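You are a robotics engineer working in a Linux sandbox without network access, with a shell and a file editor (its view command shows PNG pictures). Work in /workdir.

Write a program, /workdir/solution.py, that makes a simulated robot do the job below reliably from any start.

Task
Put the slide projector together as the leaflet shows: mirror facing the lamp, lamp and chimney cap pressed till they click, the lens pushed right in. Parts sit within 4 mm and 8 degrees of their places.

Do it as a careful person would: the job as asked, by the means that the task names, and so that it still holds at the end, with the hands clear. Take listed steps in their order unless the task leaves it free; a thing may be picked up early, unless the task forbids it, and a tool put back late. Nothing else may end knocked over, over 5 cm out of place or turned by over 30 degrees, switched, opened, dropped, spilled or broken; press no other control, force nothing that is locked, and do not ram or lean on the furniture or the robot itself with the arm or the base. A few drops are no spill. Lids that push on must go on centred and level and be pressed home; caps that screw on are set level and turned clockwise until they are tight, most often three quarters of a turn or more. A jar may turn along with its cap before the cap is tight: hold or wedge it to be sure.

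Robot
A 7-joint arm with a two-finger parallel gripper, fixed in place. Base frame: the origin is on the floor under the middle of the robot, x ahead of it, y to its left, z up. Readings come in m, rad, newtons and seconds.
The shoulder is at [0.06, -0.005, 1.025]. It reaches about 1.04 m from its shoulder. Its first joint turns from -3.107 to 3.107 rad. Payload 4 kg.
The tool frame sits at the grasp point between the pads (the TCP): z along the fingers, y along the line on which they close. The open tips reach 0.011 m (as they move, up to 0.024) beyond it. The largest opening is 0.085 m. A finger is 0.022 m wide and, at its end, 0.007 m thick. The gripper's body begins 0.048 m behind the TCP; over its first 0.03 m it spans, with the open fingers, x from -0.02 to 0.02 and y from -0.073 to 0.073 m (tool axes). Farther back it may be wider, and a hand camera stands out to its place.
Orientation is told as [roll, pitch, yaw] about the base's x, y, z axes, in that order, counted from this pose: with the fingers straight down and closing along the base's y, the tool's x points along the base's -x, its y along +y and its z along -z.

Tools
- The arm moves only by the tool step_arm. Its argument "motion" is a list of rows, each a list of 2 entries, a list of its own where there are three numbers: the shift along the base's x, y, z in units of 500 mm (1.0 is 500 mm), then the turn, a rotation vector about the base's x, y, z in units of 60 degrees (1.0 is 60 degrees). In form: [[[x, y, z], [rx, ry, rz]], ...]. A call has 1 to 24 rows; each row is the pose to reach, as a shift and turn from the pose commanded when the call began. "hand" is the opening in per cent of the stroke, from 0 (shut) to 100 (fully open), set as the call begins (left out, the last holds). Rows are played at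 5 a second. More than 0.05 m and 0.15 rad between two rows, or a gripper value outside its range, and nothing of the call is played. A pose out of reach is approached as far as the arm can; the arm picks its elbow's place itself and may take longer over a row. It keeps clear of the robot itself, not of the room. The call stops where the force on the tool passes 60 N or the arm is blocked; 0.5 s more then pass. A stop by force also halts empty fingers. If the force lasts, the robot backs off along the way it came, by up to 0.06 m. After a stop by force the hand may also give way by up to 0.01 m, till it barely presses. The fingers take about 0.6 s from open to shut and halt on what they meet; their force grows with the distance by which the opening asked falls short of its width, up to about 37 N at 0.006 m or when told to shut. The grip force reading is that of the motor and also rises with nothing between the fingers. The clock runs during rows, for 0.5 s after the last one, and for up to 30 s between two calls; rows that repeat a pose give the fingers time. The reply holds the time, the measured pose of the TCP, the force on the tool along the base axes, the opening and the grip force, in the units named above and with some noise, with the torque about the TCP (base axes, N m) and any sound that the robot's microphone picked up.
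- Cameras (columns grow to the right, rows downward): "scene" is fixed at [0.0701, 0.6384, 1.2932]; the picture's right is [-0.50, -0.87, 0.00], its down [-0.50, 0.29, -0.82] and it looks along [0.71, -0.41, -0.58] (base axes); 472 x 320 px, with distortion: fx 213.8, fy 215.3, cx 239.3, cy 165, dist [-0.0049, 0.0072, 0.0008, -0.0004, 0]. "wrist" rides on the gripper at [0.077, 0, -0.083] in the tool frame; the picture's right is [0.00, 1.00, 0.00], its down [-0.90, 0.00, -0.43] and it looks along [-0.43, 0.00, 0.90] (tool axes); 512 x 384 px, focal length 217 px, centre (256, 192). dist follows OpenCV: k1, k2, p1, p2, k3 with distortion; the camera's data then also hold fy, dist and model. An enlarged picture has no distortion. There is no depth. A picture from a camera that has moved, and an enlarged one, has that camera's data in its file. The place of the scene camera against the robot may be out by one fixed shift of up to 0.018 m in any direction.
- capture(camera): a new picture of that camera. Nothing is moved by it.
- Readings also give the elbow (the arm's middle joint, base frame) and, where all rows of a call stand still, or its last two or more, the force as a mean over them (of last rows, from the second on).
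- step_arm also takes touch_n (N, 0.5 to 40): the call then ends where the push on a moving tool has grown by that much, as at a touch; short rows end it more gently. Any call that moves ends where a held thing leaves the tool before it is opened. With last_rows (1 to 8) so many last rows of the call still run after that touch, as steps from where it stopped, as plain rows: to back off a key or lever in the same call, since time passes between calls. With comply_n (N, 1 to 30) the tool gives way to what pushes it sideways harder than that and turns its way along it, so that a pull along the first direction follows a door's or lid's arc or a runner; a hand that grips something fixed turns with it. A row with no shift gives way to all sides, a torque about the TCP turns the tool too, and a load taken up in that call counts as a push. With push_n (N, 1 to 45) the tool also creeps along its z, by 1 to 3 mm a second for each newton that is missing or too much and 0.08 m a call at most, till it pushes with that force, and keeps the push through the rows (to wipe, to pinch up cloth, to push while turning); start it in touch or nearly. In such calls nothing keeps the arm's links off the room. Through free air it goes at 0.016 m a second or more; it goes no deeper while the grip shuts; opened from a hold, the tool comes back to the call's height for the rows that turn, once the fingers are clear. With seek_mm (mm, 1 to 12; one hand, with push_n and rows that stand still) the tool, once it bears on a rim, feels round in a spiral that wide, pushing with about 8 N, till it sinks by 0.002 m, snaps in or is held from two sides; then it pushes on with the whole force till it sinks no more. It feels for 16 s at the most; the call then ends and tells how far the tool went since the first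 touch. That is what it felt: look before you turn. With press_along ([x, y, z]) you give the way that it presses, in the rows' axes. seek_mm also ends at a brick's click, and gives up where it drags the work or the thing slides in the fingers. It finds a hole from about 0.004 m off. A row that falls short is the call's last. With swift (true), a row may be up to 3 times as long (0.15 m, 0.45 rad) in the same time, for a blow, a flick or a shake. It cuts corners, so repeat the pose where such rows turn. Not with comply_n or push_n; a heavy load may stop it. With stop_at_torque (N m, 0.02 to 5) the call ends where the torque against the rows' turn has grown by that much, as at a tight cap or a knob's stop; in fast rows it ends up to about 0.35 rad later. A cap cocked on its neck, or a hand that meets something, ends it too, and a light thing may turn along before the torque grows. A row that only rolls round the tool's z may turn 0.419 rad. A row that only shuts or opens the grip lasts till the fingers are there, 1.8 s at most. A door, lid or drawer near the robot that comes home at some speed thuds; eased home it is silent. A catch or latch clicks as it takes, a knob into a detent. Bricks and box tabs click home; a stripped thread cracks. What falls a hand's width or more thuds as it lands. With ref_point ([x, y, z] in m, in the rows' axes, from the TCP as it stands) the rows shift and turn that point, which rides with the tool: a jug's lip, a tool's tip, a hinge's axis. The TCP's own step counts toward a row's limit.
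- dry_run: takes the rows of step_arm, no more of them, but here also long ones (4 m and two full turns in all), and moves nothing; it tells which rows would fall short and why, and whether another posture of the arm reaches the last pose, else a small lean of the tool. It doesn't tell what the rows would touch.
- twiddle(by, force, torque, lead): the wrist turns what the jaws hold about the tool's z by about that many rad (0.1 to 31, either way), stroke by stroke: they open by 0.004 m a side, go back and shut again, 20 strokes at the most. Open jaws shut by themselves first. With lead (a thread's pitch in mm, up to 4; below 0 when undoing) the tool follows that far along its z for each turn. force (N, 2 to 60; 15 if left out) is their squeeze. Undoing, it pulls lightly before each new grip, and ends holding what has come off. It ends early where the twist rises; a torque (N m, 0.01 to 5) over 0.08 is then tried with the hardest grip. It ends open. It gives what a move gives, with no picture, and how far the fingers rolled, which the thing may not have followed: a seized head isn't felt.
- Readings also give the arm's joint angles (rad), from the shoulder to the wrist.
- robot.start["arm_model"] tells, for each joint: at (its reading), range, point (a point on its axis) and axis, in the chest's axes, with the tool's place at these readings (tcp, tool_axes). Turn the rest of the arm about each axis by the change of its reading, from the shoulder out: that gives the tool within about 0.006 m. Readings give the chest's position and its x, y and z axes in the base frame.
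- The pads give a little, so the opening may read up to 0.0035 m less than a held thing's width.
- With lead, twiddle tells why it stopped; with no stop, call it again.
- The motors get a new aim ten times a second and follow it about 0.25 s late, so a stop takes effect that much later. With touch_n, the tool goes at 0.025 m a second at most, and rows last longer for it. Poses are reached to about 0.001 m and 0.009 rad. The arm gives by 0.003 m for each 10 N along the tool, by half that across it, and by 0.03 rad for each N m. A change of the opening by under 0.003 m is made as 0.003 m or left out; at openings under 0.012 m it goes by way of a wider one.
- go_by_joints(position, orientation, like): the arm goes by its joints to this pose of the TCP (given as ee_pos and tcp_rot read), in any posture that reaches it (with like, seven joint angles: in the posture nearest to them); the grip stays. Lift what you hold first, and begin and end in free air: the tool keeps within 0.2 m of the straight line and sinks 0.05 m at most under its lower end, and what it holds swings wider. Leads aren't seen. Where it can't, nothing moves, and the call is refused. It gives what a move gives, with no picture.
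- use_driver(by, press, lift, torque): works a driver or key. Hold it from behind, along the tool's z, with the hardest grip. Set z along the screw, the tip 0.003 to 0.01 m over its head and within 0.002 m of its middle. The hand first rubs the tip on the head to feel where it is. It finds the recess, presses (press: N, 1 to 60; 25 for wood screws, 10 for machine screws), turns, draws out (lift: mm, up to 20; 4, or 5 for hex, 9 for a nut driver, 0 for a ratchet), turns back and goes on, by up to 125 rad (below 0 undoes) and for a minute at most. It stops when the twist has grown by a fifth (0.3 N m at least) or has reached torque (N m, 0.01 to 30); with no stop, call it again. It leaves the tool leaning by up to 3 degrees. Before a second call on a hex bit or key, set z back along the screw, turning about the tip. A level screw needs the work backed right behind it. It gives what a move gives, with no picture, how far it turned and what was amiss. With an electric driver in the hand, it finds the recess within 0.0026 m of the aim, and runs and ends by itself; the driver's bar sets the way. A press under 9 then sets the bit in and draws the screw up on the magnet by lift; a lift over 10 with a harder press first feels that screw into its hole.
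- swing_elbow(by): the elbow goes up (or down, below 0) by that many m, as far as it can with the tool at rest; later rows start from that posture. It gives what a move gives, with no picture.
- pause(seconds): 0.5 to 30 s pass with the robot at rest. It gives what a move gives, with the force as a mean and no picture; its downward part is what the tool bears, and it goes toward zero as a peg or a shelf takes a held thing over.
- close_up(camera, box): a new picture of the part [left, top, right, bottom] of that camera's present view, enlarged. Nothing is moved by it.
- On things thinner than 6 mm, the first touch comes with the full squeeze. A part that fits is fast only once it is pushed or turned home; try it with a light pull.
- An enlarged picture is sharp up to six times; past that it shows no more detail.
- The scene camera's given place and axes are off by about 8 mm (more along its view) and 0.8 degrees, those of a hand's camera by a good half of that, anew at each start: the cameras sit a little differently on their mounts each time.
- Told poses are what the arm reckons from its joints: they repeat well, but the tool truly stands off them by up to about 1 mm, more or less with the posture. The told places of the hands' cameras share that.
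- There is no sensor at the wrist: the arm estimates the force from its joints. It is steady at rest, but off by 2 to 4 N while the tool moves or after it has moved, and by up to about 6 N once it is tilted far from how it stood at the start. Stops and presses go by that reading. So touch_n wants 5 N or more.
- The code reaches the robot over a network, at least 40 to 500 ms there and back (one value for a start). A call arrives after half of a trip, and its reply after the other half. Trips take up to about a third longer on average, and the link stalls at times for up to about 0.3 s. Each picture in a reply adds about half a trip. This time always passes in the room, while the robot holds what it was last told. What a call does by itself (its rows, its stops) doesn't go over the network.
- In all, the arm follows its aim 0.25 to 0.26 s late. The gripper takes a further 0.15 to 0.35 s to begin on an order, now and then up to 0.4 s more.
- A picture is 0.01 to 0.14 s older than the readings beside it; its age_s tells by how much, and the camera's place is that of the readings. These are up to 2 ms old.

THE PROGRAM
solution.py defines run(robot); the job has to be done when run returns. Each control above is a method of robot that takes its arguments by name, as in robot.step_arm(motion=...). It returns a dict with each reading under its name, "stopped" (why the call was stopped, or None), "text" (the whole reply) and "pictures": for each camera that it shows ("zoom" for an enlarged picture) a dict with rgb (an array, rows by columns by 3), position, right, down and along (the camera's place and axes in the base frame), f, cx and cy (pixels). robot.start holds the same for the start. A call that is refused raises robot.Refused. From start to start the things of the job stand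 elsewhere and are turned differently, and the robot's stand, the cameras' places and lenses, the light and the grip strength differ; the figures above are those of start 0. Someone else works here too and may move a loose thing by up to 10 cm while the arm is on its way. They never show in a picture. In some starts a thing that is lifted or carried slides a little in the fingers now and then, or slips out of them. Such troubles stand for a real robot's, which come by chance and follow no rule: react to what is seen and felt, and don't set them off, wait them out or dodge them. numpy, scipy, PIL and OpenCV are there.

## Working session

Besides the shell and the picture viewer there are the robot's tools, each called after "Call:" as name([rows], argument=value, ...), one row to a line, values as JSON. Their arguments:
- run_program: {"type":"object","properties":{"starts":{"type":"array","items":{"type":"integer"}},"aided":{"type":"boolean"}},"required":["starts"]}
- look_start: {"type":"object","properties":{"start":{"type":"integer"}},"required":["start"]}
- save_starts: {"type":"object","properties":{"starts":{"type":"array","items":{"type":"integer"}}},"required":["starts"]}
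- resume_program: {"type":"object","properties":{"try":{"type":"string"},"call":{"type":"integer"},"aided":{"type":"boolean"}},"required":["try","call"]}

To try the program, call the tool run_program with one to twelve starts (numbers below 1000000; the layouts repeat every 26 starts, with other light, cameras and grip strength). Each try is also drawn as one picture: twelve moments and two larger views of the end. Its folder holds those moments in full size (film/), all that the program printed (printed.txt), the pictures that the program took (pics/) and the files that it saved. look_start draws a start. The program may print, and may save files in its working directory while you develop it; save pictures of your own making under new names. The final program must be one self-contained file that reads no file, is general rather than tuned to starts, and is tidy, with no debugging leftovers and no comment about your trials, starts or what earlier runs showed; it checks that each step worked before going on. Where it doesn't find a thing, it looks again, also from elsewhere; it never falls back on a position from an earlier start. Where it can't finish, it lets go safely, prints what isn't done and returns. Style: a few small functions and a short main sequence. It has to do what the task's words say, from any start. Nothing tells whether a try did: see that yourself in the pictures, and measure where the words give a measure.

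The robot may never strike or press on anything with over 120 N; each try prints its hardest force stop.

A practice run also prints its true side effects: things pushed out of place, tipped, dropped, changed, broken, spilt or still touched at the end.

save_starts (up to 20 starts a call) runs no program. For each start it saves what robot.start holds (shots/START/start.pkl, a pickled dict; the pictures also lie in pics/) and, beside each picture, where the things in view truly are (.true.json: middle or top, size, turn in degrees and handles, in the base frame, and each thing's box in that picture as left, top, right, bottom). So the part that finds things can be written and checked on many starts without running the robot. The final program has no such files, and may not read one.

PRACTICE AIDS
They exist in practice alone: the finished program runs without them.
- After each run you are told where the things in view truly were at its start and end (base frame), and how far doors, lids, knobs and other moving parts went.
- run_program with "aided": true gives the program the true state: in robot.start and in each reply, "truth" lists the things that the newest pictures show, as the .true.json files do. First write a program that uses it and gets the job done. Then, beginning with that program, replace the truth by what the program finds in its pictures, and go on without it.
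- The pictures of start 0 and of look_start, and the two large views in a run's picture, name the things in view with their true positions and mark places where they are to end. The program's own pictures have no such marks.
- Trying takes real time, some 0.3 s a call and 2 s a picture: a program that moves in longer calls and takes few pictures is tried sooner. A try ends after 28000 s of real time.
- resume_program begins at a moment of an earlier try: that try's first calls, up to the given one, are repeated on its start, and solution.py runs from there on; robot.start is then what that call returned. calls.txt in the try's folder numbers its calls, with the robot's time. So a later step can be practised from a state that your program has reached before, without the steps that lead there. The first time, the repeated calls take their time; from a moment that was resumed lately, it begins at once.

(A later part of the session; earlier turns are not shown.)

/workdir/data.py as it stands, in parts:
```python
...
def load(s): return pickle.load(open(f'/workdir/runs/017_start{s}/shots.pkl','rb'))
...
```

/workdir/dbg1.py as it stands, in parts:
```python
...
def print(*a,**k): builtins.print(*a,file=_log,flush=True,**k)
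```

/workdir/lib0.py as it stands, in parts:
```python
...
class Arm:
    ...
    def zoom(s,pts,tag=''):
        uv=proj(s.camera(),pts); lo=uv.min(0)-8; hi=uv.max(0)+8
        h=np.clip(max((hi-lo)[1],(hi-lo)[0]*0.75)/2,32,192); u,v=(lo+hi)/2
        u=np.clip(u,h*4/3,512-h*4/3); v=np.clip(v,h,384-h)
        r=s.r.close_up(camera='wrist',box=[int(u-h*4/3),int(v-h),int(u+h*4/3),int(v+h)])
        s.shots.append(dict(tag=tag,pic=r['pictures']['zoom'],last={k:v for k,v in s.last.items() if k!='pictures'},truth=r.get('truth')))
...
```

View /workdir/start0/pics/000_scene.png

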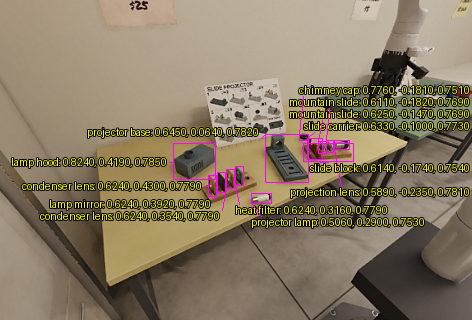

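```bash
cd /workdir; cat tab2.py; python3 tab2.py | head -40; cat e2.py; ls runs; ls runs/017_start2 runs/017_start2/pics; cat runs/017_start2/log.txt
```

```text
import json,pickle,sys
for s in range(40):
    d=pickle.load(open(f'shots/{s}/start.pkl','rb'))
    T={}
    for c in ['scene','wrist']:
        for t in json.load(open(f'shots/{s}/pics/000_{c}.true.json'))['things']:
            T[t['name']]=t
    o=f'{s:2d} '
    for k in ['projector base','projector lamp','lamp hood','chimney cap','lamp mirror','projection lens','projector leaflet']:
        t=T.get(k)
        o+= ('%s %.3f %6.3f %.3f %4d %2d | '%(k.split()[1][:4],*t['centre'],t['yaw'],t['tilt'])) if t else ' '*34
    print(o)
 0 base 0.645  0.064 0.782  -18  0 | lamp 0.506  0.290 0.753  167 90 | hood 0.824  0.419 0.785  -66  0 | cap 0.776 -0.181 0.751   47  0 | mirr 0.624  0.392 0.779  -90  0 | lens 0.589 -0.235 0.781 -112  0 |                                   
 1 base 0.676  0.098 0.782   21  0 | lamp 0.640  0.228 0.752   83 90 | hood 0.837  0.453 0.785 -104  0 | cap 0.814 -0.126 0.751   76  0 | mirr 0.496  0.372 0.779  -88  0 | lens 0.674 -0.187 0.781  -68  0 |                                   
 2 base 0.680  0.089 0.782   26  0 | lamp 0.759  0.279 0.753  167 90 | hood 0.749  0.468 0.785   93  0 | cap 0.895 -0.138 0.751   85  0 | mirr 0.540  0.372 0.779  -90  0 | lens 0.692 -0.259 0.781  -54  0 |                                   
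 3 base 0.623 -0.015 0.782  171  0 | lamp 0.584  0.161 0.753  -46 90 | hood 0.764  0.200 0.785  -97  0 | cap 0.702 -0.259 0.751  -30  0 | mirr 0.526  0.350 0.779 -111  0 | lens 0.549 -0.309 0.781 -105  0 | leaf 0.939 -0.036 0.873  -89  0 | 
 4 base 0.529  0.025 0.782  150  0 | lamp 0.488  0.226 0.752  112 90 | hood 0.646  0.315 0.785   86  0 | cap 0.726 -0.047 0.751  163  0 | mirr 0.513  0.425 0.779 -124  0 | lens 0.477 -0.333 0.781 -119  0 |                                   
 5 base 0.591 -0.012 0.782   10  0 | lamp 0.551  0.270 0.753   65 90 | hood 0.651  0.403 0.785   -1  0 | cap 0.706 -0.163 0.751  -97  0 | mirr 0.431  0.354 0.779  -87  0 | lens 0.490 -0.344 0.781  -90  0 |                                   
 6 base 0.613  0.039 0.782  123  0 | lamp 0.617  0.276 0.753  153 90 | hood 0.850  0.333 0.785 -126  0 | cap 0.619 -0.253 0.751  138  0 | mirr 0.452  0.335 0.779 -100  0 | lens 0.492 -0.347 0.781  -85  0 |                                   
 7 base 0.577  0.026 0.782  -89  0 | lamp 0.715  0.316 0.753 -155 90 | hood 0.743  0.182 0.785  -20  0 | cap 0.716 -0.105 0.751   88  0 | mirr 0.521  0.454 0.779  -99  0 | lens 0.572 -0.317 0.781  -80  0 |                                   
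 8 base 0.713  0.076 0.782  -98  0 | lamp 0.578 -0.017 0.753  134 90 | hood 0.803  0.343 0.785   52  0 | cap 0.741 -0.147 0.751 -141  0 | mirr 0.571  0.328 0.779  -91  0 | lens 0.629 -0.443 0.781  -74  0 |                                   
 9 base 0.685  0.089 0.782 -166  0 | lamp 0.510  0.410 0.752  175 90 | hood 0.828  0.483 0.785 -149  0 | cap 0.793 -0.038 0.751  103  0 | mirr 0.639  0.383 0.779 -113  0 | lens 0.633 -0.254 0.781  -78  0 |                                   
10 base 0.529  0.168 0.782 -107  0 | lamp 0.497  0.372 0.753  -14 90 | hood 0.804  0.481 0.785   -4  0 | cap 0.687  0.132 0.751  100  0 | mirr 0.564  0.510 0.779  -89  0 | lens 0.711 -0.172 0.781  -54  0 |                                   
11 base 0.674 -0.033 0.782  152  0 | lamp 0.744  0.169 0.753   76 90 | hood 0.837  0.359 0.785   69  0 | cap 0.795 -0.231 0.751  -75  0 | mirr 0.625  0.255 0.779  -93  0 | lens 0.630 -0.337 0.781  -71  0 |                                   
12 base 0.570 -0.029 0.782  -56  0 | lamp 0.587  0.318 0.753   13 90 | hood 0.722  0.288 0.785  125  0 | cap 0.684 -0.234 0.751  123  0 | mirr 0.482  0.277 0.779  -86  0 | lens 0.484 -0.385 0.781 -107  0 |                                   
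13 base 0.585  0.061 0.782  -92  0 | lamp 0.617  0.228 0.753  -83 90 | hood 0.763  0.326 0.785 -112  0 | cap 0.510 -0.132 0.751   87  0 | mirr 0.462  0.380 0.779  -88  0 | lens 0.533 -0.388 0.781  -84  0 |                                   
14 base 0.566  0.150 0.782  -33  0 | lamp 0.422  0.351 0.753 -134 90 | hood 0.785  0.461 0.785  -77  0 | cap 0.506 -0.017 0.751   97  0 | mirr 0.536  0.445 0.779  -98  0 | lens 0.541 -0.325 0.781 -104  0 |                                   
15 base 0.484 -0.002 0.782  -87  0 | lamp 0.508  0.169 0.753   76 90 | hood 0.711  0.152 0.785   -6  0 | cap 0.730 -0.252 0.751  -24  0 | mirr 0.500  0.342 0.779 -113  0 | lens 0.532 -0.424 0.781  -77  0 |                                   
16 base 0.608  0.042 0.782   31  0 | lamp 0.637  0.268 0.753  162 90 | hood 0.773  0.326 0.785  162  0 | cap 0.782 -0.138 0.751   33  0 | mirr 0.504  0.348 0.779  -75  0 | lens 0.660 -0.412 0.781 -112  0 |                                   
17 base 0.668  0.073 0.782  -13  0 | lamp 0.474  0.257 0.753  -25 90 | hood 0.829  0.434 0.785   62  0 | cap 0.689 -0.089 0.751 -100  0 | mirr 0.563  0.426 0.779  -89  0 | lens 0.496 -0.238 0.781  -94  0 |                                   
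18 base 0.624  0.086 0.782  128  0 | lamp 0.564  0.275 0.753  -48 90 | hood 0.953  0.366 0.785  -22  0 | cap 0.799  0.053 0.751  170  0 | mirr 0.661  0.393 0.779  -84  0 | lens 0.573 -0.253 0.781  -93  0 |                                   
19 base 0.674  0.064 0.782  -61  0 | lamp 0.703  0.283 0.752 -157 90 | hood 0.883  0.309 0.785  172  0 | cap 0.826 -0.119 0.751   95  0 | mirr 0.534  0.360 0.779  -92  0 | lens 0.654 -0.297 0.781  -69  0 |                                   
20 base 0.509 -0.006 0.782   73  0 | lamp 0.477  0.198 0.753 -157 90 | hood 0.688  0.267 0.785 -117  0 | cap 0.656 -0.054 0.751  -15  0 | mirr 0.462  0.407 0.779  -65  0 | lens 0.591 -0.408 0.781 -101  0 |                                   
21 base 0.616  0.111 0.782  127  0 | lamp 0.636  0.396 0.753  -61 90 | hood 0.811  0.243 0.785   87  0 | cap 0.779 -0.130 0.751   91  0 | mirr 0.539  0.406 0.779  -99  0 | lens 0.551 -0.261 0.781  -74  0 |                                   
22 base 0.705  0.034 0.782   12  0 | lamp 0.712  0.146 0.753 -103 90 | hood 0.843  0.287 0.785 -134  0 | cap 0.793 -0.163 0.751  170  0 | mirr 0.652  0.371 0.779  -69  0 | lens 0.679 -0.327 0.781  -81  0 |                                   
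23 base 0.793  0.040 0.782  161  0 | lamp 0.569  0.238 0.752  -91 90 | hood 0.736  0.449 0.785  140  0 | cap 0.749 -0.171 0.751   13  0 | mirr 0.665  0.285 0.779  -90  0 | lens 0.655 -0.388 0.781 -125  0 |                                   
24 base 0.591  0.023 0.782   27  0 | lamp 0.631  0.243 0.753  102 90 | hood 0.770  0.280 0.785  173  0 | cap 0.814 -0.197 0.751    6  0 | mirr 0.479  0.342 0.779  -89  0 | lens 0.573 -0.321 0.781 -115  0 |                                   
25 base 0.653 -0.045 0.782  -80  0 | lamp 0.528  0.184 0.753  139 90 | hood 0.775  0.291 0.785   92  0 | cap 0.793 -0.237 0.751   -6  0 | mirr 0.631  0.279 0.779  -75  0 | lens 0.591 -0.398 0.781 -121  0 |                                   
26 base 0.645  0.064 0.782  -18  0 | lamp 0.506  0.290 0.753  167 90 | hood 0.824  0.419 0.785  -66  0 | cap 0.776 -0.181 0.751   47  0 | mirr 0.624  0.392 0.779  -90  0 | lens 0.589 -0.235 0.781 -112  0 |                                   
27 base 0.676  0.098 0.782   21  0 | lamp 0.640  0.228 0.752   83 90 | hood 0.837  0.453 0.785 -104  0 | cap 0.814 -0.126 0.751   76  0 | mirr 0.496  0.372 0.779  -88  0 | lens 0.674 -0.187 0.781  -68  0 |                                   
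28 base 0.680  0.089 0.782   26  0 | lamp 0.759  0.279 0.753  167 90 | hood 0.749  0.468 0.785   93  0 | cap 0.895 -0.138 0.751   85  0 | mirr 0.540  0.372 0.779  -90  0 | lens 0.692 -0.259 0.781  -54  0 |                                   
29 base 0.623 -0.015 0.782  171  0 | lamp 0.584  0.162 0.753  -46 90 | hood 0.764  0.200 0.785  -97  0 | cap 0.702 -0.259 0.751  -30  0 | mirr 0.526  0.350 0.779 -111  0 | lens 0.549 -0.309 0.781 -105  0 |                                   
30 base 0.529  0.025 0.782  150  0 | lamp 0.488  0.226 0.752  112 90 | hood 0.646  0.315 0.785   86  0 | cap 0.726 -0.048 0.751  163  0 | mirr 0.513  0.425 0.779 -124  0 | lens 0.477 -0.333 0.781 -119  0 |                                   
31 base 0.591 -0.012 0.782   10  0 | lamp 0.551  0.270 0.753   65 90 | hood 0.651  0.403 0.785   -1  0 | cap 0.706 -0.163 0.751  -97  0 | mirr 0.431  0.354 0.779  -87  0 | lens 0.490 -0.344 0.781  -90  0 |                                   
32 base 0.613  0.039 0.782  123  0 | lamp 0.617  0.276 0.753  153 90 | hood 0.850  0.333 0.785 -126  0 | cap 0.619 -0.253 0.751  138  0 | mirr 0.452  0.335 0.779 -100  0 | lens 0.492 -0.347 0.781  -85  0 |                                   
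33 base 0.577  0.026 0.782  -89  0 | lamp 0.715  0.316 0.753 -155 90 | hood 0.743  0.182 0.785  -20  0 | cap 0.716 -0.105 0.751   88  0 | mirr 0.521  0.454 0.779  -99  0 | lens 0.572 -0.317 0.781  -80  0 |                                   
34 base 0.713  0.076 0.782  -98  0 | lamp 0.578 -0.017 0.753  134 90 | hood 0.803  0.343 0.785   52  0 | cap 0.741 -0.147 0.751 -141  0 | mirr 0.571  0.328 0.779  -91  0 | lens 0.629 -0.443 0.781  -74  0 |                                   
35 base 0.685  0.089 0.782 -166  0 | lamp 0.510  0.410 0.752  175 90 | hood 0.828  0.483 0.785 -149  0 | cap 0.793 -0.038 0.751  103  0 | mirr 0.639  0.383 0.779 -113  0 | lens 0.633 -0.254 0.781  -78  0 |                                   
36 base 0.529  0.168 0.782 -107  0 | lamp 0.497  0.372 0.753  -14 90 | hood 0.804  0.480 0.785   -4  0 | cap 0.687  0.132 0.751  100  0 | mirr 0.564  0.510 0.779  -89  0 | lens 0.711 -0.173 0.781  -54  0 |                                   
37 base 0.674 -0.033 0.782  152  0 | lamp 0.744  0.169 0.753   76 90 | hood 0.837  0.358 0.785   69  0 | cap 0.795 -0.232 0.751  -75  0 | mirr 0.625  0.255 0.779  -93  0 | lens 0.630 -0.337 0.781  -71  0 |                                   
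38 base 0.570 -0.029 0.782  -56  0 | lamp 0.587  0.318 0.753   13 90 | hood 0.722  0.288 0.785  125  0 | cap 0.684 -0.234 0.751  123  0 | mirr 0.482  0.277 0.779  -86  0 | lens 0.484 -0.385 0.781 -107  0 |                                   
39 base 0.585  0.061 0.782  -92  0 | lamp 0.617  0.228 0.753  -83 90 | hood 0.763  0.326 0.785 -112  0 | cap 0.510 -0.132 0.751   87  0 | mirr 0.462  0.380 0.779  -88  0 | lens 0.533 -0.388 0.781  -84  0 |                                   
def pick(a,P,g,w,gap=10,lift=70):
    G=P@g
    over(a,G,hand=min(100,(w+gap)/.853)); a.move(up(G,50)); pic(a); a.move(up(G,25)); a.move(G,touch_n=10); 
    a.grip(0); sh(a,'grip'); pic(a); H=inv(a.pose)@P
    a.move(up(a.pose,25),stride=8); a.move(up(a.pose,lift)); pic(a); sh(a,'lifted'); return H
def place(a,Tg,H,depth,name,w,gap=8,h=940,push=(8,15),out=Z,hov=30):
    G=Tg@inv(H); o=lambda d: pose(out*d)@G
    over(a,o(depth+hov),h); a.move(o(depth+hov)); pic(a)
    a.move(o(depth+4)); pic(a,name); a.move(o(-5),touch_n=8); sh(a,'down'); print('  at',apply(inv(Tg),(a.pose@H)[:3,3]).round(1)); pic(a,name)
    for f in push:
        a.play([a.aim]*8,push_n=f,press_along=list(-out)); sh(a,f'push{f}'); print('  at',apply(inv(Tg),(a.pose@H)[:3,3]).round(1)); pic(a,name)
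        if 'heard' in a.reply['text']: break
    a.grip(w+gap); a.move(up(a.pose,60)); pic(a,name)
def run(robot):
    a=Arm(robot)
    H=pick(a,on(507.46,-248.9,744,-84.06),grasp((0,-4,52),12,6,270,0),12,8)
    place(a,B@pose((66,-31,8)),H,16,'carrier',12,4,h=960)
    H=pick(a,on(523.06,-292.96,744,-84),grasp((0,0,46),3,5,270,0),3,8)
    place(a,B@pose((66,0,8+21)),H,37,'slide',3,6,h=960,push=(6,10),hov=15)
    H=pick(a,on(527.1,-330.73,744,-84),grasp((0,0,46),3,5,270,0),3,8)
    place(a,B@pose((66,-62,8+21)),H,37,'slide',3,6,h=960,push=(6,10),hov=15)
    a.move(up(B@grasp((0,0,0),3,5,180,0),200)); pic(a,'slide')
002_start1
004_start0
005_start0
006_start0
007_start0
008_start13
009_start13
010_start13
011_start13
012_start13
013_start13
014_start13
015_start13
016_start13
017_start14
017_start18
017_start2
017_start23
017_start31
017_start32
017_start35
017_start4
runs/017_start2:
calls.txt
film
film.png
log.txt
pics
printed.txt
shots.pkl
solution.py

runs/017_start2/pics:
000_scene.json
000_scene.png
000_wrist.json
000_wrist.png
005_wrist.json
005_wrist.png
007_wrist.json
007_wrist.png
009_wrist.json
009_wrist.png
010_zoom.json
010_zoom.png
013_zoom.json
013_zoom.png
015_zoom.json
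015_zoom.png
018_zoom.json
018_zoom.png
 8.0 [ 445.9 -252.6 1140. ] [-0.002, 0.522, 2.815] F [-0.2, 0.4, -0.3] M [-0.15, 0.24, -0.19] w 0.0853 0.0 [] [-0.6  0.   0.1  1.7 -0.2  1.   0.5]
 10.2 [4.6520e+02 5.0000e-01 1.1401e+03] [0.003, 0.518, -3.139] F [-0.7, -1.0, 0.3] M [0.08, 0.24, 0.13] w 0.0853 0.1 [] [-0.3 -0.1 -0.2  1.8 -0.1  1.   0.1]
 12.2 [ 446.   253.  1140.3] [0.005, 0.524, -2.815] F [-1.2, -1.7, 0.7] M [0.14, 0.18, 0.13] w 0.0853 0.2 [] [ 0.   0.  -0.7  1.7  0.3  1.  -0.5]
 15.9 [680.6  88.6 899.9] [-0.171, 0.026, 1.887] F [-0.1, 0.1, 0.7] M [0.14, 0.12, -0.04] w 0.0853 0.0 [] [ 0.   0.8 -0.2  1.2  0.2  1.  -1.5]
 18.5 [680.2  88.6 899.8] [0.002, 0.173, -2.999] F [-0.6, 0.9, -0.2] M [-0.06, 0.25, 0.03] w 0.0853 0.0 [] [-0.1  0.8 -0.6  1.2  0.5  1.  -0.3]
 21.1 [679.7  88.7 900.3] [0.175, 0.028, -1.595] F [-0.9, 0.6, -0.9] M [0.14, 0.09, 0.15] w 0.0853 0.1 [] [-0.3  0.9 -0.9  1.2  0.8  1.1  0.9]
```

```bash
cd /workdir; python3 -c "
import cv2,numpy as np
r='runs/017_start14/pics/'
import glob
f=sorted(glob.glob(r+'*wrist.png'))[1:]+sorted(glob.glob(r+'*zoom.png'))
ims=[cv2.imread(x) for x in f]
print([i.shape for i in ims])
ims=[cv2.resize(i,(512,384)) for i in ims]
cv2.imwrite('m1.png',np.vstack([np.hstack(ims[:3]),np.hstack(ims[4:7])]))
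"
```

```text
[(384, 512, 3), (384, 512, 3), (384, 512, 3), (384, 512, 3), (384, 512, 3), (384, 512, 3), (384, 512, 3)]
```

View /workdir/m1.png

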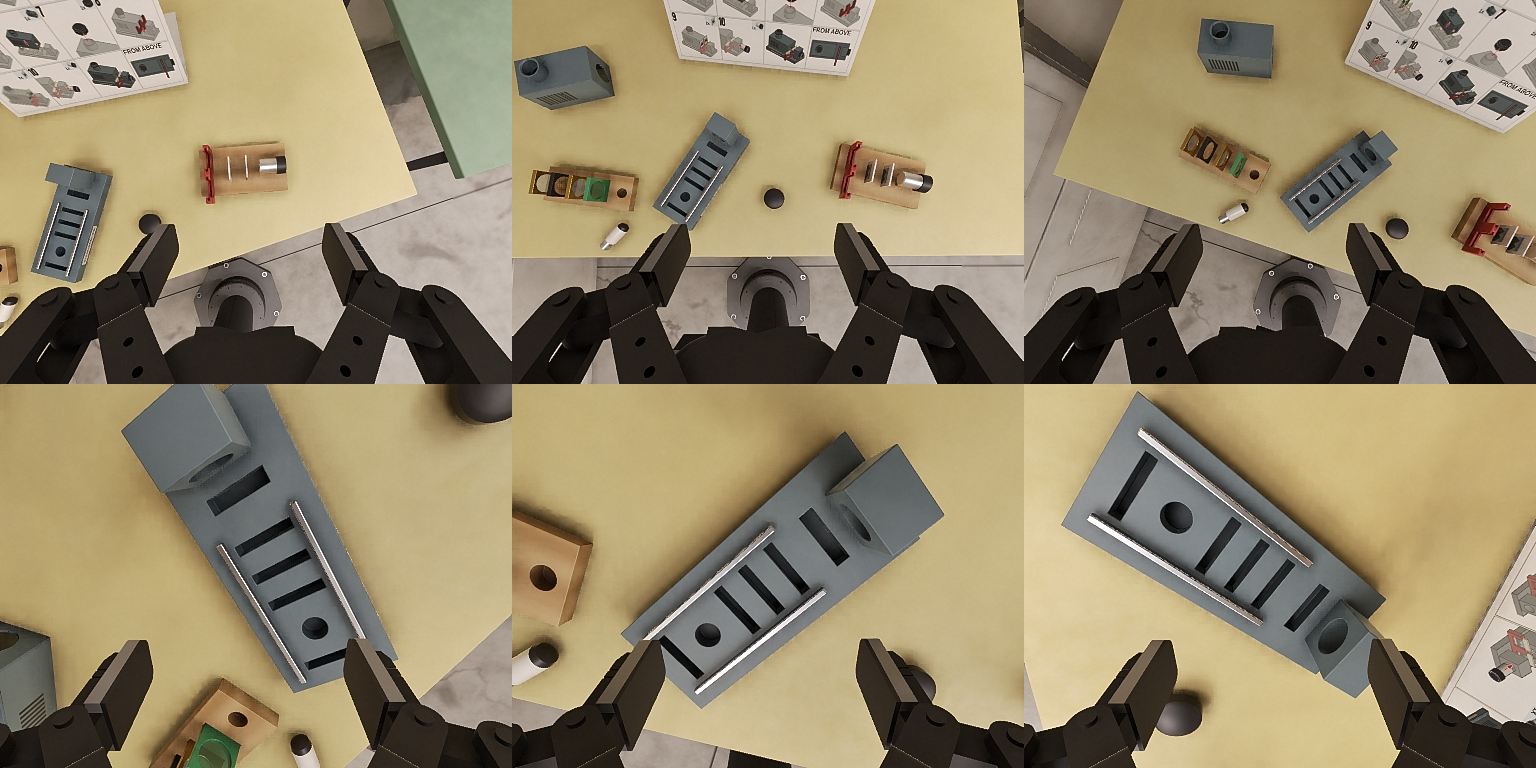

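```bash
cd /workdir; cat > tab3.py <<'E'
import json,numpy as np
for s in range(26):
    L=[]
    for c in ['scene','wrist']:
        L+=json.load(open(f'shots/{s}/pics/000_{c}.true.json'))['things']
    o=f'{s:2d} '
    for b,names in (('optics block',('condenser lens','lamp mirror','heat filter')),('slide block',('slide carrier','mountain slide','projection lens'))):
        B=[t for t in L if t['name']==b]
        if not B: o+=' none '; continue
        B=B[0]; a=np.radians(B['yaw']); R=np.array([[np.cos(a),np.sin(a)],[-np.sin(a),np.cos(a)]]); seen=set()
        for t in L:
            if t['name'] in names or ('slide' in t['name'] and b=='slide block' and t['name']!=b):
                p=R@(np.array(t['centre'][:2])-B['centre'][:2])*1e3
                seen.add((round(p[0]),t['name'].split()[-1][:3]+t['name'][0],round(p[1]),round((t['yaw']-B['yaw']+180)%360-180)))
        o+=' '.join('%s%d,%d,%d'%(n,x,y,w) for x,n,y,w in sorted(seen))+' | '
    print(o)
print({t['name'] for t in L})
E
python3 tab3.py; cat runs/017_start2/calls.txt | cut -c1-150 | head -12; cat mont.py; ls runs/012_start13/pics | wc -l
```

```text
 0  none cars-76,-10,0 slim-29,0,0 slim9,0,0 lenp66,0,0 | 
 1 lenc-72,0,0 mirl-34,0,0 lenc4,0,0 filh42,0,0 |  none 
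 2 lenc-72,0,0 mirl-34,0,0 lenc4,0,0 filh42,0,0 |  none 
 3  none cars-75,-11,0 slim-30,0,0 slim8,0,0 lenp66,-1,0 | 
 4  none cars-75,-11,0 slim-29,0,0 slim9,0,0 lenp66,0,0 | 
 5  none cars-75,-11,0 slim-29,0,0 slim9,0,0 lenp66,-1,0 | 
 6 lenc-72,-1,0 mirl-35,0,0 lenc4,0,0 filh42,0,0 |  none 
 7  none cars-75,-10,0 slim-29,0,0 slim9,0,0 lenp66,1,0 | 
 8  none cars-75,-11,0 slim-29,0,0 slim9,1,0 lenp66,1,0 | 
 9 lenc-72,0,0 mirl-34,0,0 lenc4,0,0 filh43,0,0 | cars-75,-11,0 slim-30,0,0 slim8,0,0 lenp66,0,0 | 
10 lenc-72,-1,0 mirl-34,0,0 lenc4,0,0 filh42,-1,0 |  none 
11  none cars-75,-11,0 slim-30,0,0 slim9,0,0 lenp66,1,0 | 
12  none cars-74,-10,0 slim-29,0,0 slim9,1,0 lenp66,-1,0 | 
13 lenc-72,1,0 mirl-34,0,0 lenc4,1,0 filh42,1,0 |  none 
14  none cars-75,-10,0 slim-30,0,0 slim8,0,0 lenp66,0,0 | 
15  none cars-75,-12,0 slim-29,-1,0 slim9,0,0 lenp66,0,0 | 
16  none cars-74,-11,0 slim-29,0,0 slim9,0,0 lenp67,0,0 | 
17  none cars-74,-11,0 slim-29,0,0 slim9,1,0 lenp66,1,0 | 
18 lenc-71,-1,0 mirl-34,0,0 lenc4,0,0 filh42,0,0 |  none 
19 lenc-72,-1,0 mirl-34,0,0 lenc4,0,0 filh42,0,0 |  none 
20  none  none 
21  none cars-75,-12,0 slim-30,0,0 slim8,0,0 lenp66,1,0 | 
22 lenc-72,1,0 mirl-34,0,0 lenc4,0,0 filh42,0,0 |  none 
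23  none  none 
24 lenc-72,-1,0 mirl-34,0,0 lenc4,0,0 filh42,0,0 | cars-75,-11,0 slim-30,0,0 slim8,0,0 lenp65,0,0 | 
25  none  none 
{'slide carrier', 'heat filter', 'projector base', 'lamp mirror', 'mountain slide', 'lamp hood', 'projection lens', 'condenser lens', 'chimney cap', 'projector lamp'}
1 0.9 s step_arm
2 4.5 s step_arm
3 8.0 s step_arm
4 8.1 s capture
5 10.2 s step_arm
6 10.2 s capture
7 12.2 s step_arm
8 12.3 s capture
9 12.4 s close_up
10 15.9 s step_arm
11 15.9 s close_up
12 18.5 s step_arm
import sys,cv2,numpy as np
out=sys.argv[1]; nc=int(sys.argv[2]); flip=int(sys.argv[3]); fs=sys.argv[4:]
ims=[cv2.imread(f) for f in fs]
h,w=ims[0].shape[:2]
ims=[cv2.resize(i,(w,h)) for i in ims]
if flip: ims=[i[::-1,::-1].copy() for i in ims]
for i,f in zip(ims,fs): cv2.putText(i,f.split('/')[-1][:8],(2,12),0,0.45,(0,0,255),1)
while len(ims)%nc: ims.append(np.zeros_like(ims[0]))
cv2.imwrite(out,np.vstack([np.hstack(ims[i:i+nc]) for i in range(0,len(ims),nc)]))
26
```

```bash
cd /workdir; ls runs/012_start13/pics runs/013_start13/pics | grep png | tr '\n' ' '; cat e1.py; python3 - <<'E'
import cv2,glob,numpy as np
f=sorted(glob.glob('runs/013_start13/pics/*zoom.png'))
print(len(f))
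ims=[cv2.resize(cv2.imread(x),(256,192),interpolation=cv2.INTER_AREA) for x in f[:36]]
for k,i in enumerate(ims): cv2.putText(i,str(k),(2,12),0,0.45,(0,0,255),1)
while len(ims)%6: ims.append(ims[0]*0)
cv2.imwrite('m1.png',np.vstack([np.hstack(ims[i:i+6]) for i in range(0,len(ims),6)]))
E
```

```text
000_scene.png 000_wrist.png 005_zoom.png 008_zoom.png 010_zoom.png 012_zoom.png 017_zoom.png 020_zoom.png 022_zoom.png 024_zoom.png 026_zoom.png 029_zoom.png 031_zoom.png 032_zoom.png 038_zoom.png 043_zoom.png 047_zoom.png 051_zoom.png 082_zoom.png 087_zoom.png 090_zoom.png 095_zoom.png 099_zoom.png 103_zoom.png 117_zoom.png 121_zoom.png 125_zoom.png 129_zoom.png 132_zoom.png 140_zoom.png 143_zoom.png 148_zoom.png 151_zoom.png 154_zoom.png 156_zoom.png 161_zoom.png def run(robot):
    a=Arm(robot)
    sc=robot.start['pictures']['scene']
    def z(box,cam='wrist',tag=''):
        r=robot.close_up(camera=cam,box=[int(b) for b in box])
        a.shots.append(dict(tag=tag,pic=r['pictures']['zoom'],last={k:v for k,v in a.last.items() if k!='pictures'}))
    a.move([0.5,-0.02,1.0],Rz(np.pi)@R0)
    a.move([0.66,-0.25,0.85],Rz(np.pi/2+0.6)@R0)
    for h in (100,65,40,15,0):
        a.last=robot.step_arm(motion=[[[0,0,0],[0,0,0]]]*6,hand=h); show(a.last,h)
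        z([86,129,426,384],tag='fingers')
    a.move([0.55,-0.25,1.0])
    P=sc['position']+0.30*sc['along']; P[2]=1.12
    yaw=np.arctan2(sc['along'][1],sc['along'][0]); print(P,yaw)
    for dy,h in ((np.pi,15),(np.pi,100),(np.pi/2,60)):
        show(a.move(P,Rz(yaw+dy)@R0,hand=h)); a.last=robot.pause(seconds=1)
        u,v=proj(sc,P+[0,0,0.07]); v=max(0,v-85)
        z([u-125,v,u+125,v+170],'scene','side')
        u,v=proj(sc,P+[0,0,0.01])
        z([u-59,v-40,u+59,v+40],'scene','side')
    a.move([0.5,-0.2,1.1],Rz(np.pi)@R0)
    for y in (-0.25,0,0.25):
        R=Rz(np.arctan2(y,0.6))@Ry(-0.45)@Rz(np.pi)@R0
        show(a.move(np.array([0.55,y,1.27])-R@CP,R,hand=100)); a.full('survey')
    a.save()
23
```

View /workdir/m1.png

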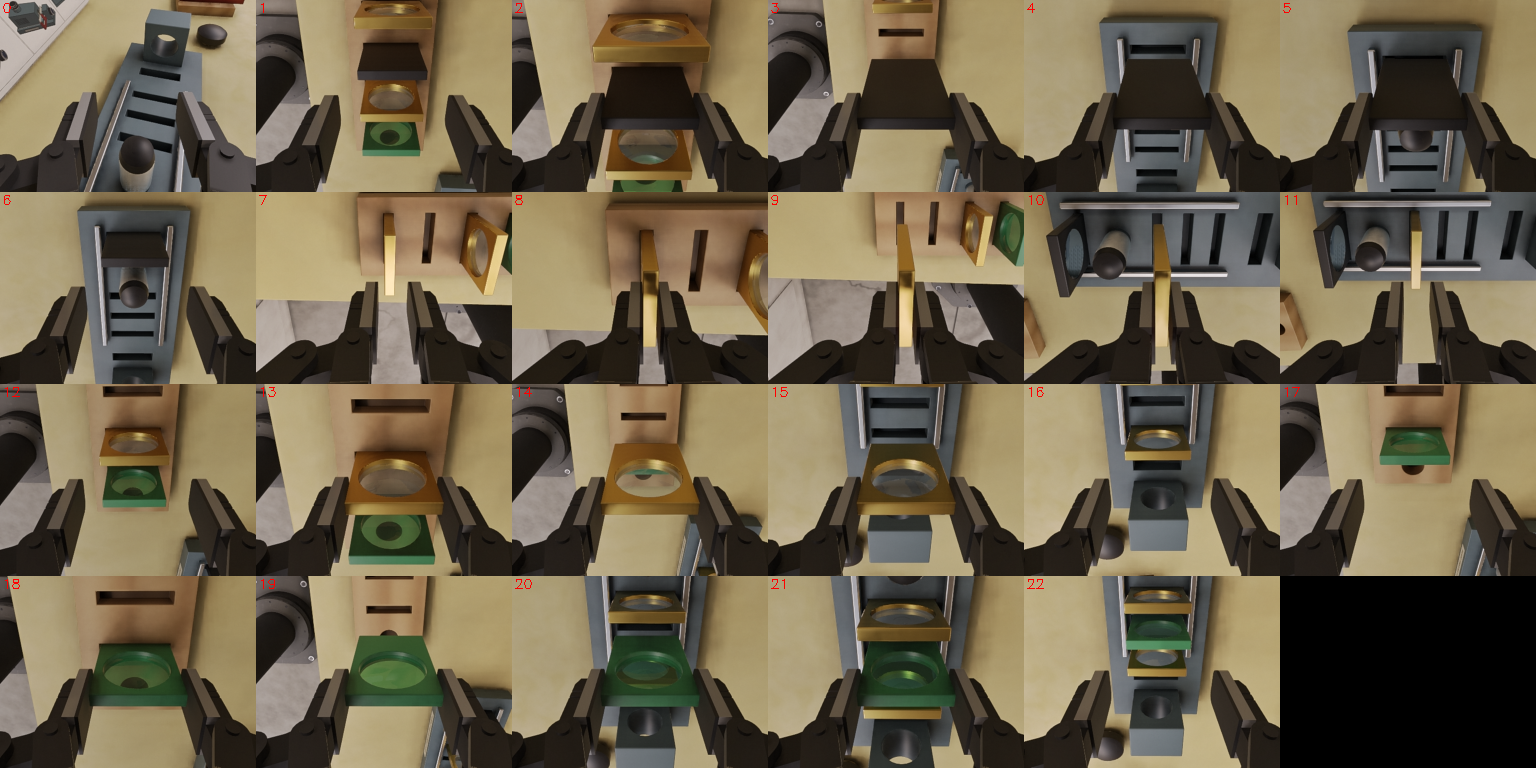

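```bash
cd /workdir; cat runs/01[1-6]*/log.txt runs/01[0-6]*/printed.txt 2>/dev/null | grep -o "\['.*'\]" | sed 's/[0-9.]\+/N/g' | sort | uniq -c | sort -rn | cut -c1-420 | head -20; python3 - <<'E'
import pickle
S=pickle.load(open('runs/017_start2/shots.pkl','rb'))
print(S[0]['last']); print(S[0]['truth'][:2]); print({k:v for k,v in S[0]['pic'].items() if k!='rgb'})
d=pickle.load(open('shots/0/start.pkl','rb')); print([(j['at'],j['range']) for j in d['arm_model']['joints']] if 'joints' in d['arm_model'] else d['arm_model'])
E
cat runs/017_start35/printed.txt | tail -5;  cat runs/017_start35/log.txt
```

```text
     16 ['mean force: [N, N, N]']
     16 ['mean force: [-N, N, N]']
      3 ['mean force: [N, -N, -N]']
      1 ['mean force: [N, N, N]', 'the tool went since the first touch: [N, N, -N]', 'stopped in row N: it sank and bears again, or is held from two sides; the commanded pose is now the measured one']
      1 ['mean force: [N, N, -N]']
      1 ['mean force: [N, -N, N]']
      1 ['mean force: [-N, N, N]', 'the tool went since the first touch: [N, N, -N]', 'stopped in row N: it sank and bears again, or is held from two sides; the commanded pose is now the measured one']
      1 ['mean force: [-N, N, N]', 'heard: snap']
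      1 ['mean force: [-N, -N, -N]']
{'stopped': None, 'text': "time_s: 8.0\nee_pos: [0.4459, -0.2526, 1.14]\ntcp_rot: [-0.002, 0.522, 2.815]\ncontact_force: [-0.2, 0.4, -0.3]\ntorque: [-0.15, 0.24, -0.19]\ngrip_width: 0.0853\ngrasp_force: 0.0\njoint angles: [-0.562, 0.002, 0.147, 1.688, -0.229, 0.976, 0.466]\nelbow: [0.058, -0.0051, 1.4459]\njoints allow a turn about the tool's z of: [3.491, -2.443]\nchest position: [-0.0001, 0.0001, 1.0249]\nchest axes: [[1.0, 0.0, 0.0], [0.0, 1.0, 0.0], [0.0, 0.0, 1.0]]", 'time_s': 8.0, 'ee_pos': [0.4459, -0.2526, 1.14], 'tcp_rot': [-0.002, 0.522, 2.815], 'contact_force': [-0.2, 0.4, -0.3], 'torque': [-0.15, 0.24, -0.19], 'grip_width': 0.0853, 'grasp_force': 0.0, 'joint angles': [-0.562, 0.002, 0.147, 1.688, -0.229, 0.976, 0.466], 'elbow': [0.058, -0.0051, 1.4459], "joints allow a turn about the tool's z of": [3.491, -2.443], 'chest position': [-0.0001, 0.0001, 1.0249], 'chest axes': [[1.0, 0.0, 0.0], [0.0, 1.0, 0.0], [0.0, 0.0, 1.0]], 'truth': [{'name': 'projector base', 'centre': [0.68, 0.089, 0.782], 'size': [0.25, 0.104, 0.084], 'yaw': 26.0, 'tilt': 0, 'foot_top_z': [0.74, 0.824]}, {'name': 'lamp mirror', 'centre': [0.54, 0.372, 0.779], 'size': [0.008, 0.05, 0.071], 'yaw': -90.0, 'tilt': 0, 'foot_top_z': [0.744, 0.815]}, {'name': 'condenser lens', 'centre': [0.54, 0.41, 0.779], 'size': [0.008, 0.05, 0.071], 'yaw': -90.0, 'tilt': 0, 'foot_top_z': [0.744, 0.815]}, {'name': 'heat filter', 'centre': [0.54, 0.296, 0.779], 'size': [0.008, 0.05, 0.071], 'yaw': -90.0, 'tilt': 0, 'foot_top_z': [0.744, 0.815]}, {'name': 'condenser lens', 'centre': [0.54, 0.334, 0.779], 'size': [0.008, 0.05, 0.071], 'yaw': -90.0, 'tilt': 0, 'foot_top_z': [0.744, 0.815]}, {'name': 'lamp hood', 'centre': [0.749, 0.468, 0.785], 'size': [0.159, 0.08, 0.09], 'yaw':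 93.0, 'tilt': 0, 'foot_top_z': [0.74, 0.83]}, {'name': 'slide carrier', 'centre': [0.599, -0.152, 0.773], 'size': [0.012, 0.126, 0.058], 'yaw': -54.0, 'tilt': 0, 'foot_top_z': [0.744, 0.802]}, {'name': 'mountain slide', 'centre': [0.635, -0.182, 0.769], 'size': [0.003, 0.05, 0.05], 'yaw': -54.0, 'tilt': 1, 'foot_top_z': [0.744, 0.794]}, {'name': 'mountain slide', 'centre': [0.658, -0.213, 0.769], 'size': [0.003, 0.05, 0.05], 'yaw': -54.0, 'tilt': 1, 'foot_top_z': [0.744, 0.794]}, {'name': 'projection lens', 'centre': [0.692, -0.259, 0.781], 'size': [0.058, 0.04, 0.04], 'yaw': -54.0, 'tilt': 0, 'foot_top_z': [0.761, 0.801]}, {'name': 'projector lamp', 'centre': [0.759, 0.279, 0.753], 'size': [0.025, 0.025, 0.071], 'yaw': 167.0, 'tilt': 90, 'foot_top_z': [0.736, 0.769]}, {'name': 'chimney cap', 'centre': [0.895, -0.138, 0.751], 'size': [0.048, 0.048, 0.023], 'yaw': 85.0, 'tilt': 0, 'foot_top_z': [0.74, 0.763]}, {'name': 'slide block', 'centre': [0.653, -0.206, 0.754], 'size': [0.2, 0.11, 0.028], 'yaw': -54.0, 'tilt': 0, 'foot_top_z': [0.74, 0.768]}]}
[{'name': 'projector base', 'centre': [0.68, 0.089, 0.782], 'size': [0.25, 0.104, 0.084], 'yaw': 26.0, 'tilt': 0, 'foot_top_z': [0.74, 0.824]}, {'name': 'lamp mirror', 'centre': [0.54, 0.372, 0.779], 'size': [0.008, 0.05, 0.071], 'yaw': -90.0, 'tilt': 0, 'foot_top_z': [0.744, 0.815]}]
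{'position': array([ 0.4695, -0.2603,  1.2503]), 'right': array([-0.3185, -0.9479, -0.0018]), 'down': array([-0.9449,  0.3176, -0.0784]), 'along': array([ 0.0749, -0.0233, -0.9969]), 'f': 216.7, 'cx': 256.0, 'cy': 192.0, 'age_s': 0.105}
{'at': [0.00035, 0.23143, 0.42429, 1.56172, -0.09704, 1.36939, -2.70805], 'range': [[-3.05433, 3.05433], [-2.19911, 2.19911], [-3.05433, 3.05433], [0.03491, 2.53073], [-3.05433, 3.05433], [-2.04204, 2.04204], [-3.05433, 3.05433]], 'point': [[0.06, 0.0, -0.1284], [0.06, -0.0054, 0.0], [0.1082, -0.0117, 0.2048], [0.159, -0.0059, 0.4089], [0.3469, -0.0858, 0.3666], [0.4412, -0.1292, 0.3454], [0.4413, -0.129, 0.178]], 'axis': [[0.0, 0.0, 1.0], [-0.0003, 1.0, 0.0], [-0.2293, -0.0001, -0.9734], [0.4003, 0.9115, -0.0944], [-0.8892, 0.4113, 0.2002], [0.4199, 0.9076, 0.0005], [-0.0001, -0.0005, 1.0]], 'slides': [False, False, False, False, False, False, False], 'tcp': [0.4413, -0.1289, 0.0359], 'tool_axes': [[-1.0, -0.0002, -0.0001], [-0.0002, 1.0, 0.0005], [0.0001, 0.0005, -1.0]]}
    return all(self.play(part, **options) for part in np.array_split(rows, (len(rows) + 19) // 20))
               ~~~~~~~~~^^^^^^^^^^^^^^^^^
  File "solution.py", line 289, in play
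    raise Trouble("a pose was out of reach")
<run_path>.Trouble: a pose was out of reach
 8.3 [ 446.4 -252.3 1140.4] [-0.004, 0.525, 2.817] F [-0.9, 0.3, -1.2] M [0.04, -0.23, -0.09] w 0.0853 0.1 [] [-1.2  0.  -0.5  1.7 -0.2  1.   0.5]
 12.0 [ 4.6440e+02 -9.0000e-01  1.1405e+03] [0.002, 0.522, -3.141] F [-2.1, 0.8, 1.1] M [0.12, -0.35, -0.14] w 0.0853 0.1 [] [-0.8 -0.2 -0.6  1.8 -0.2  1.   0.2]
```

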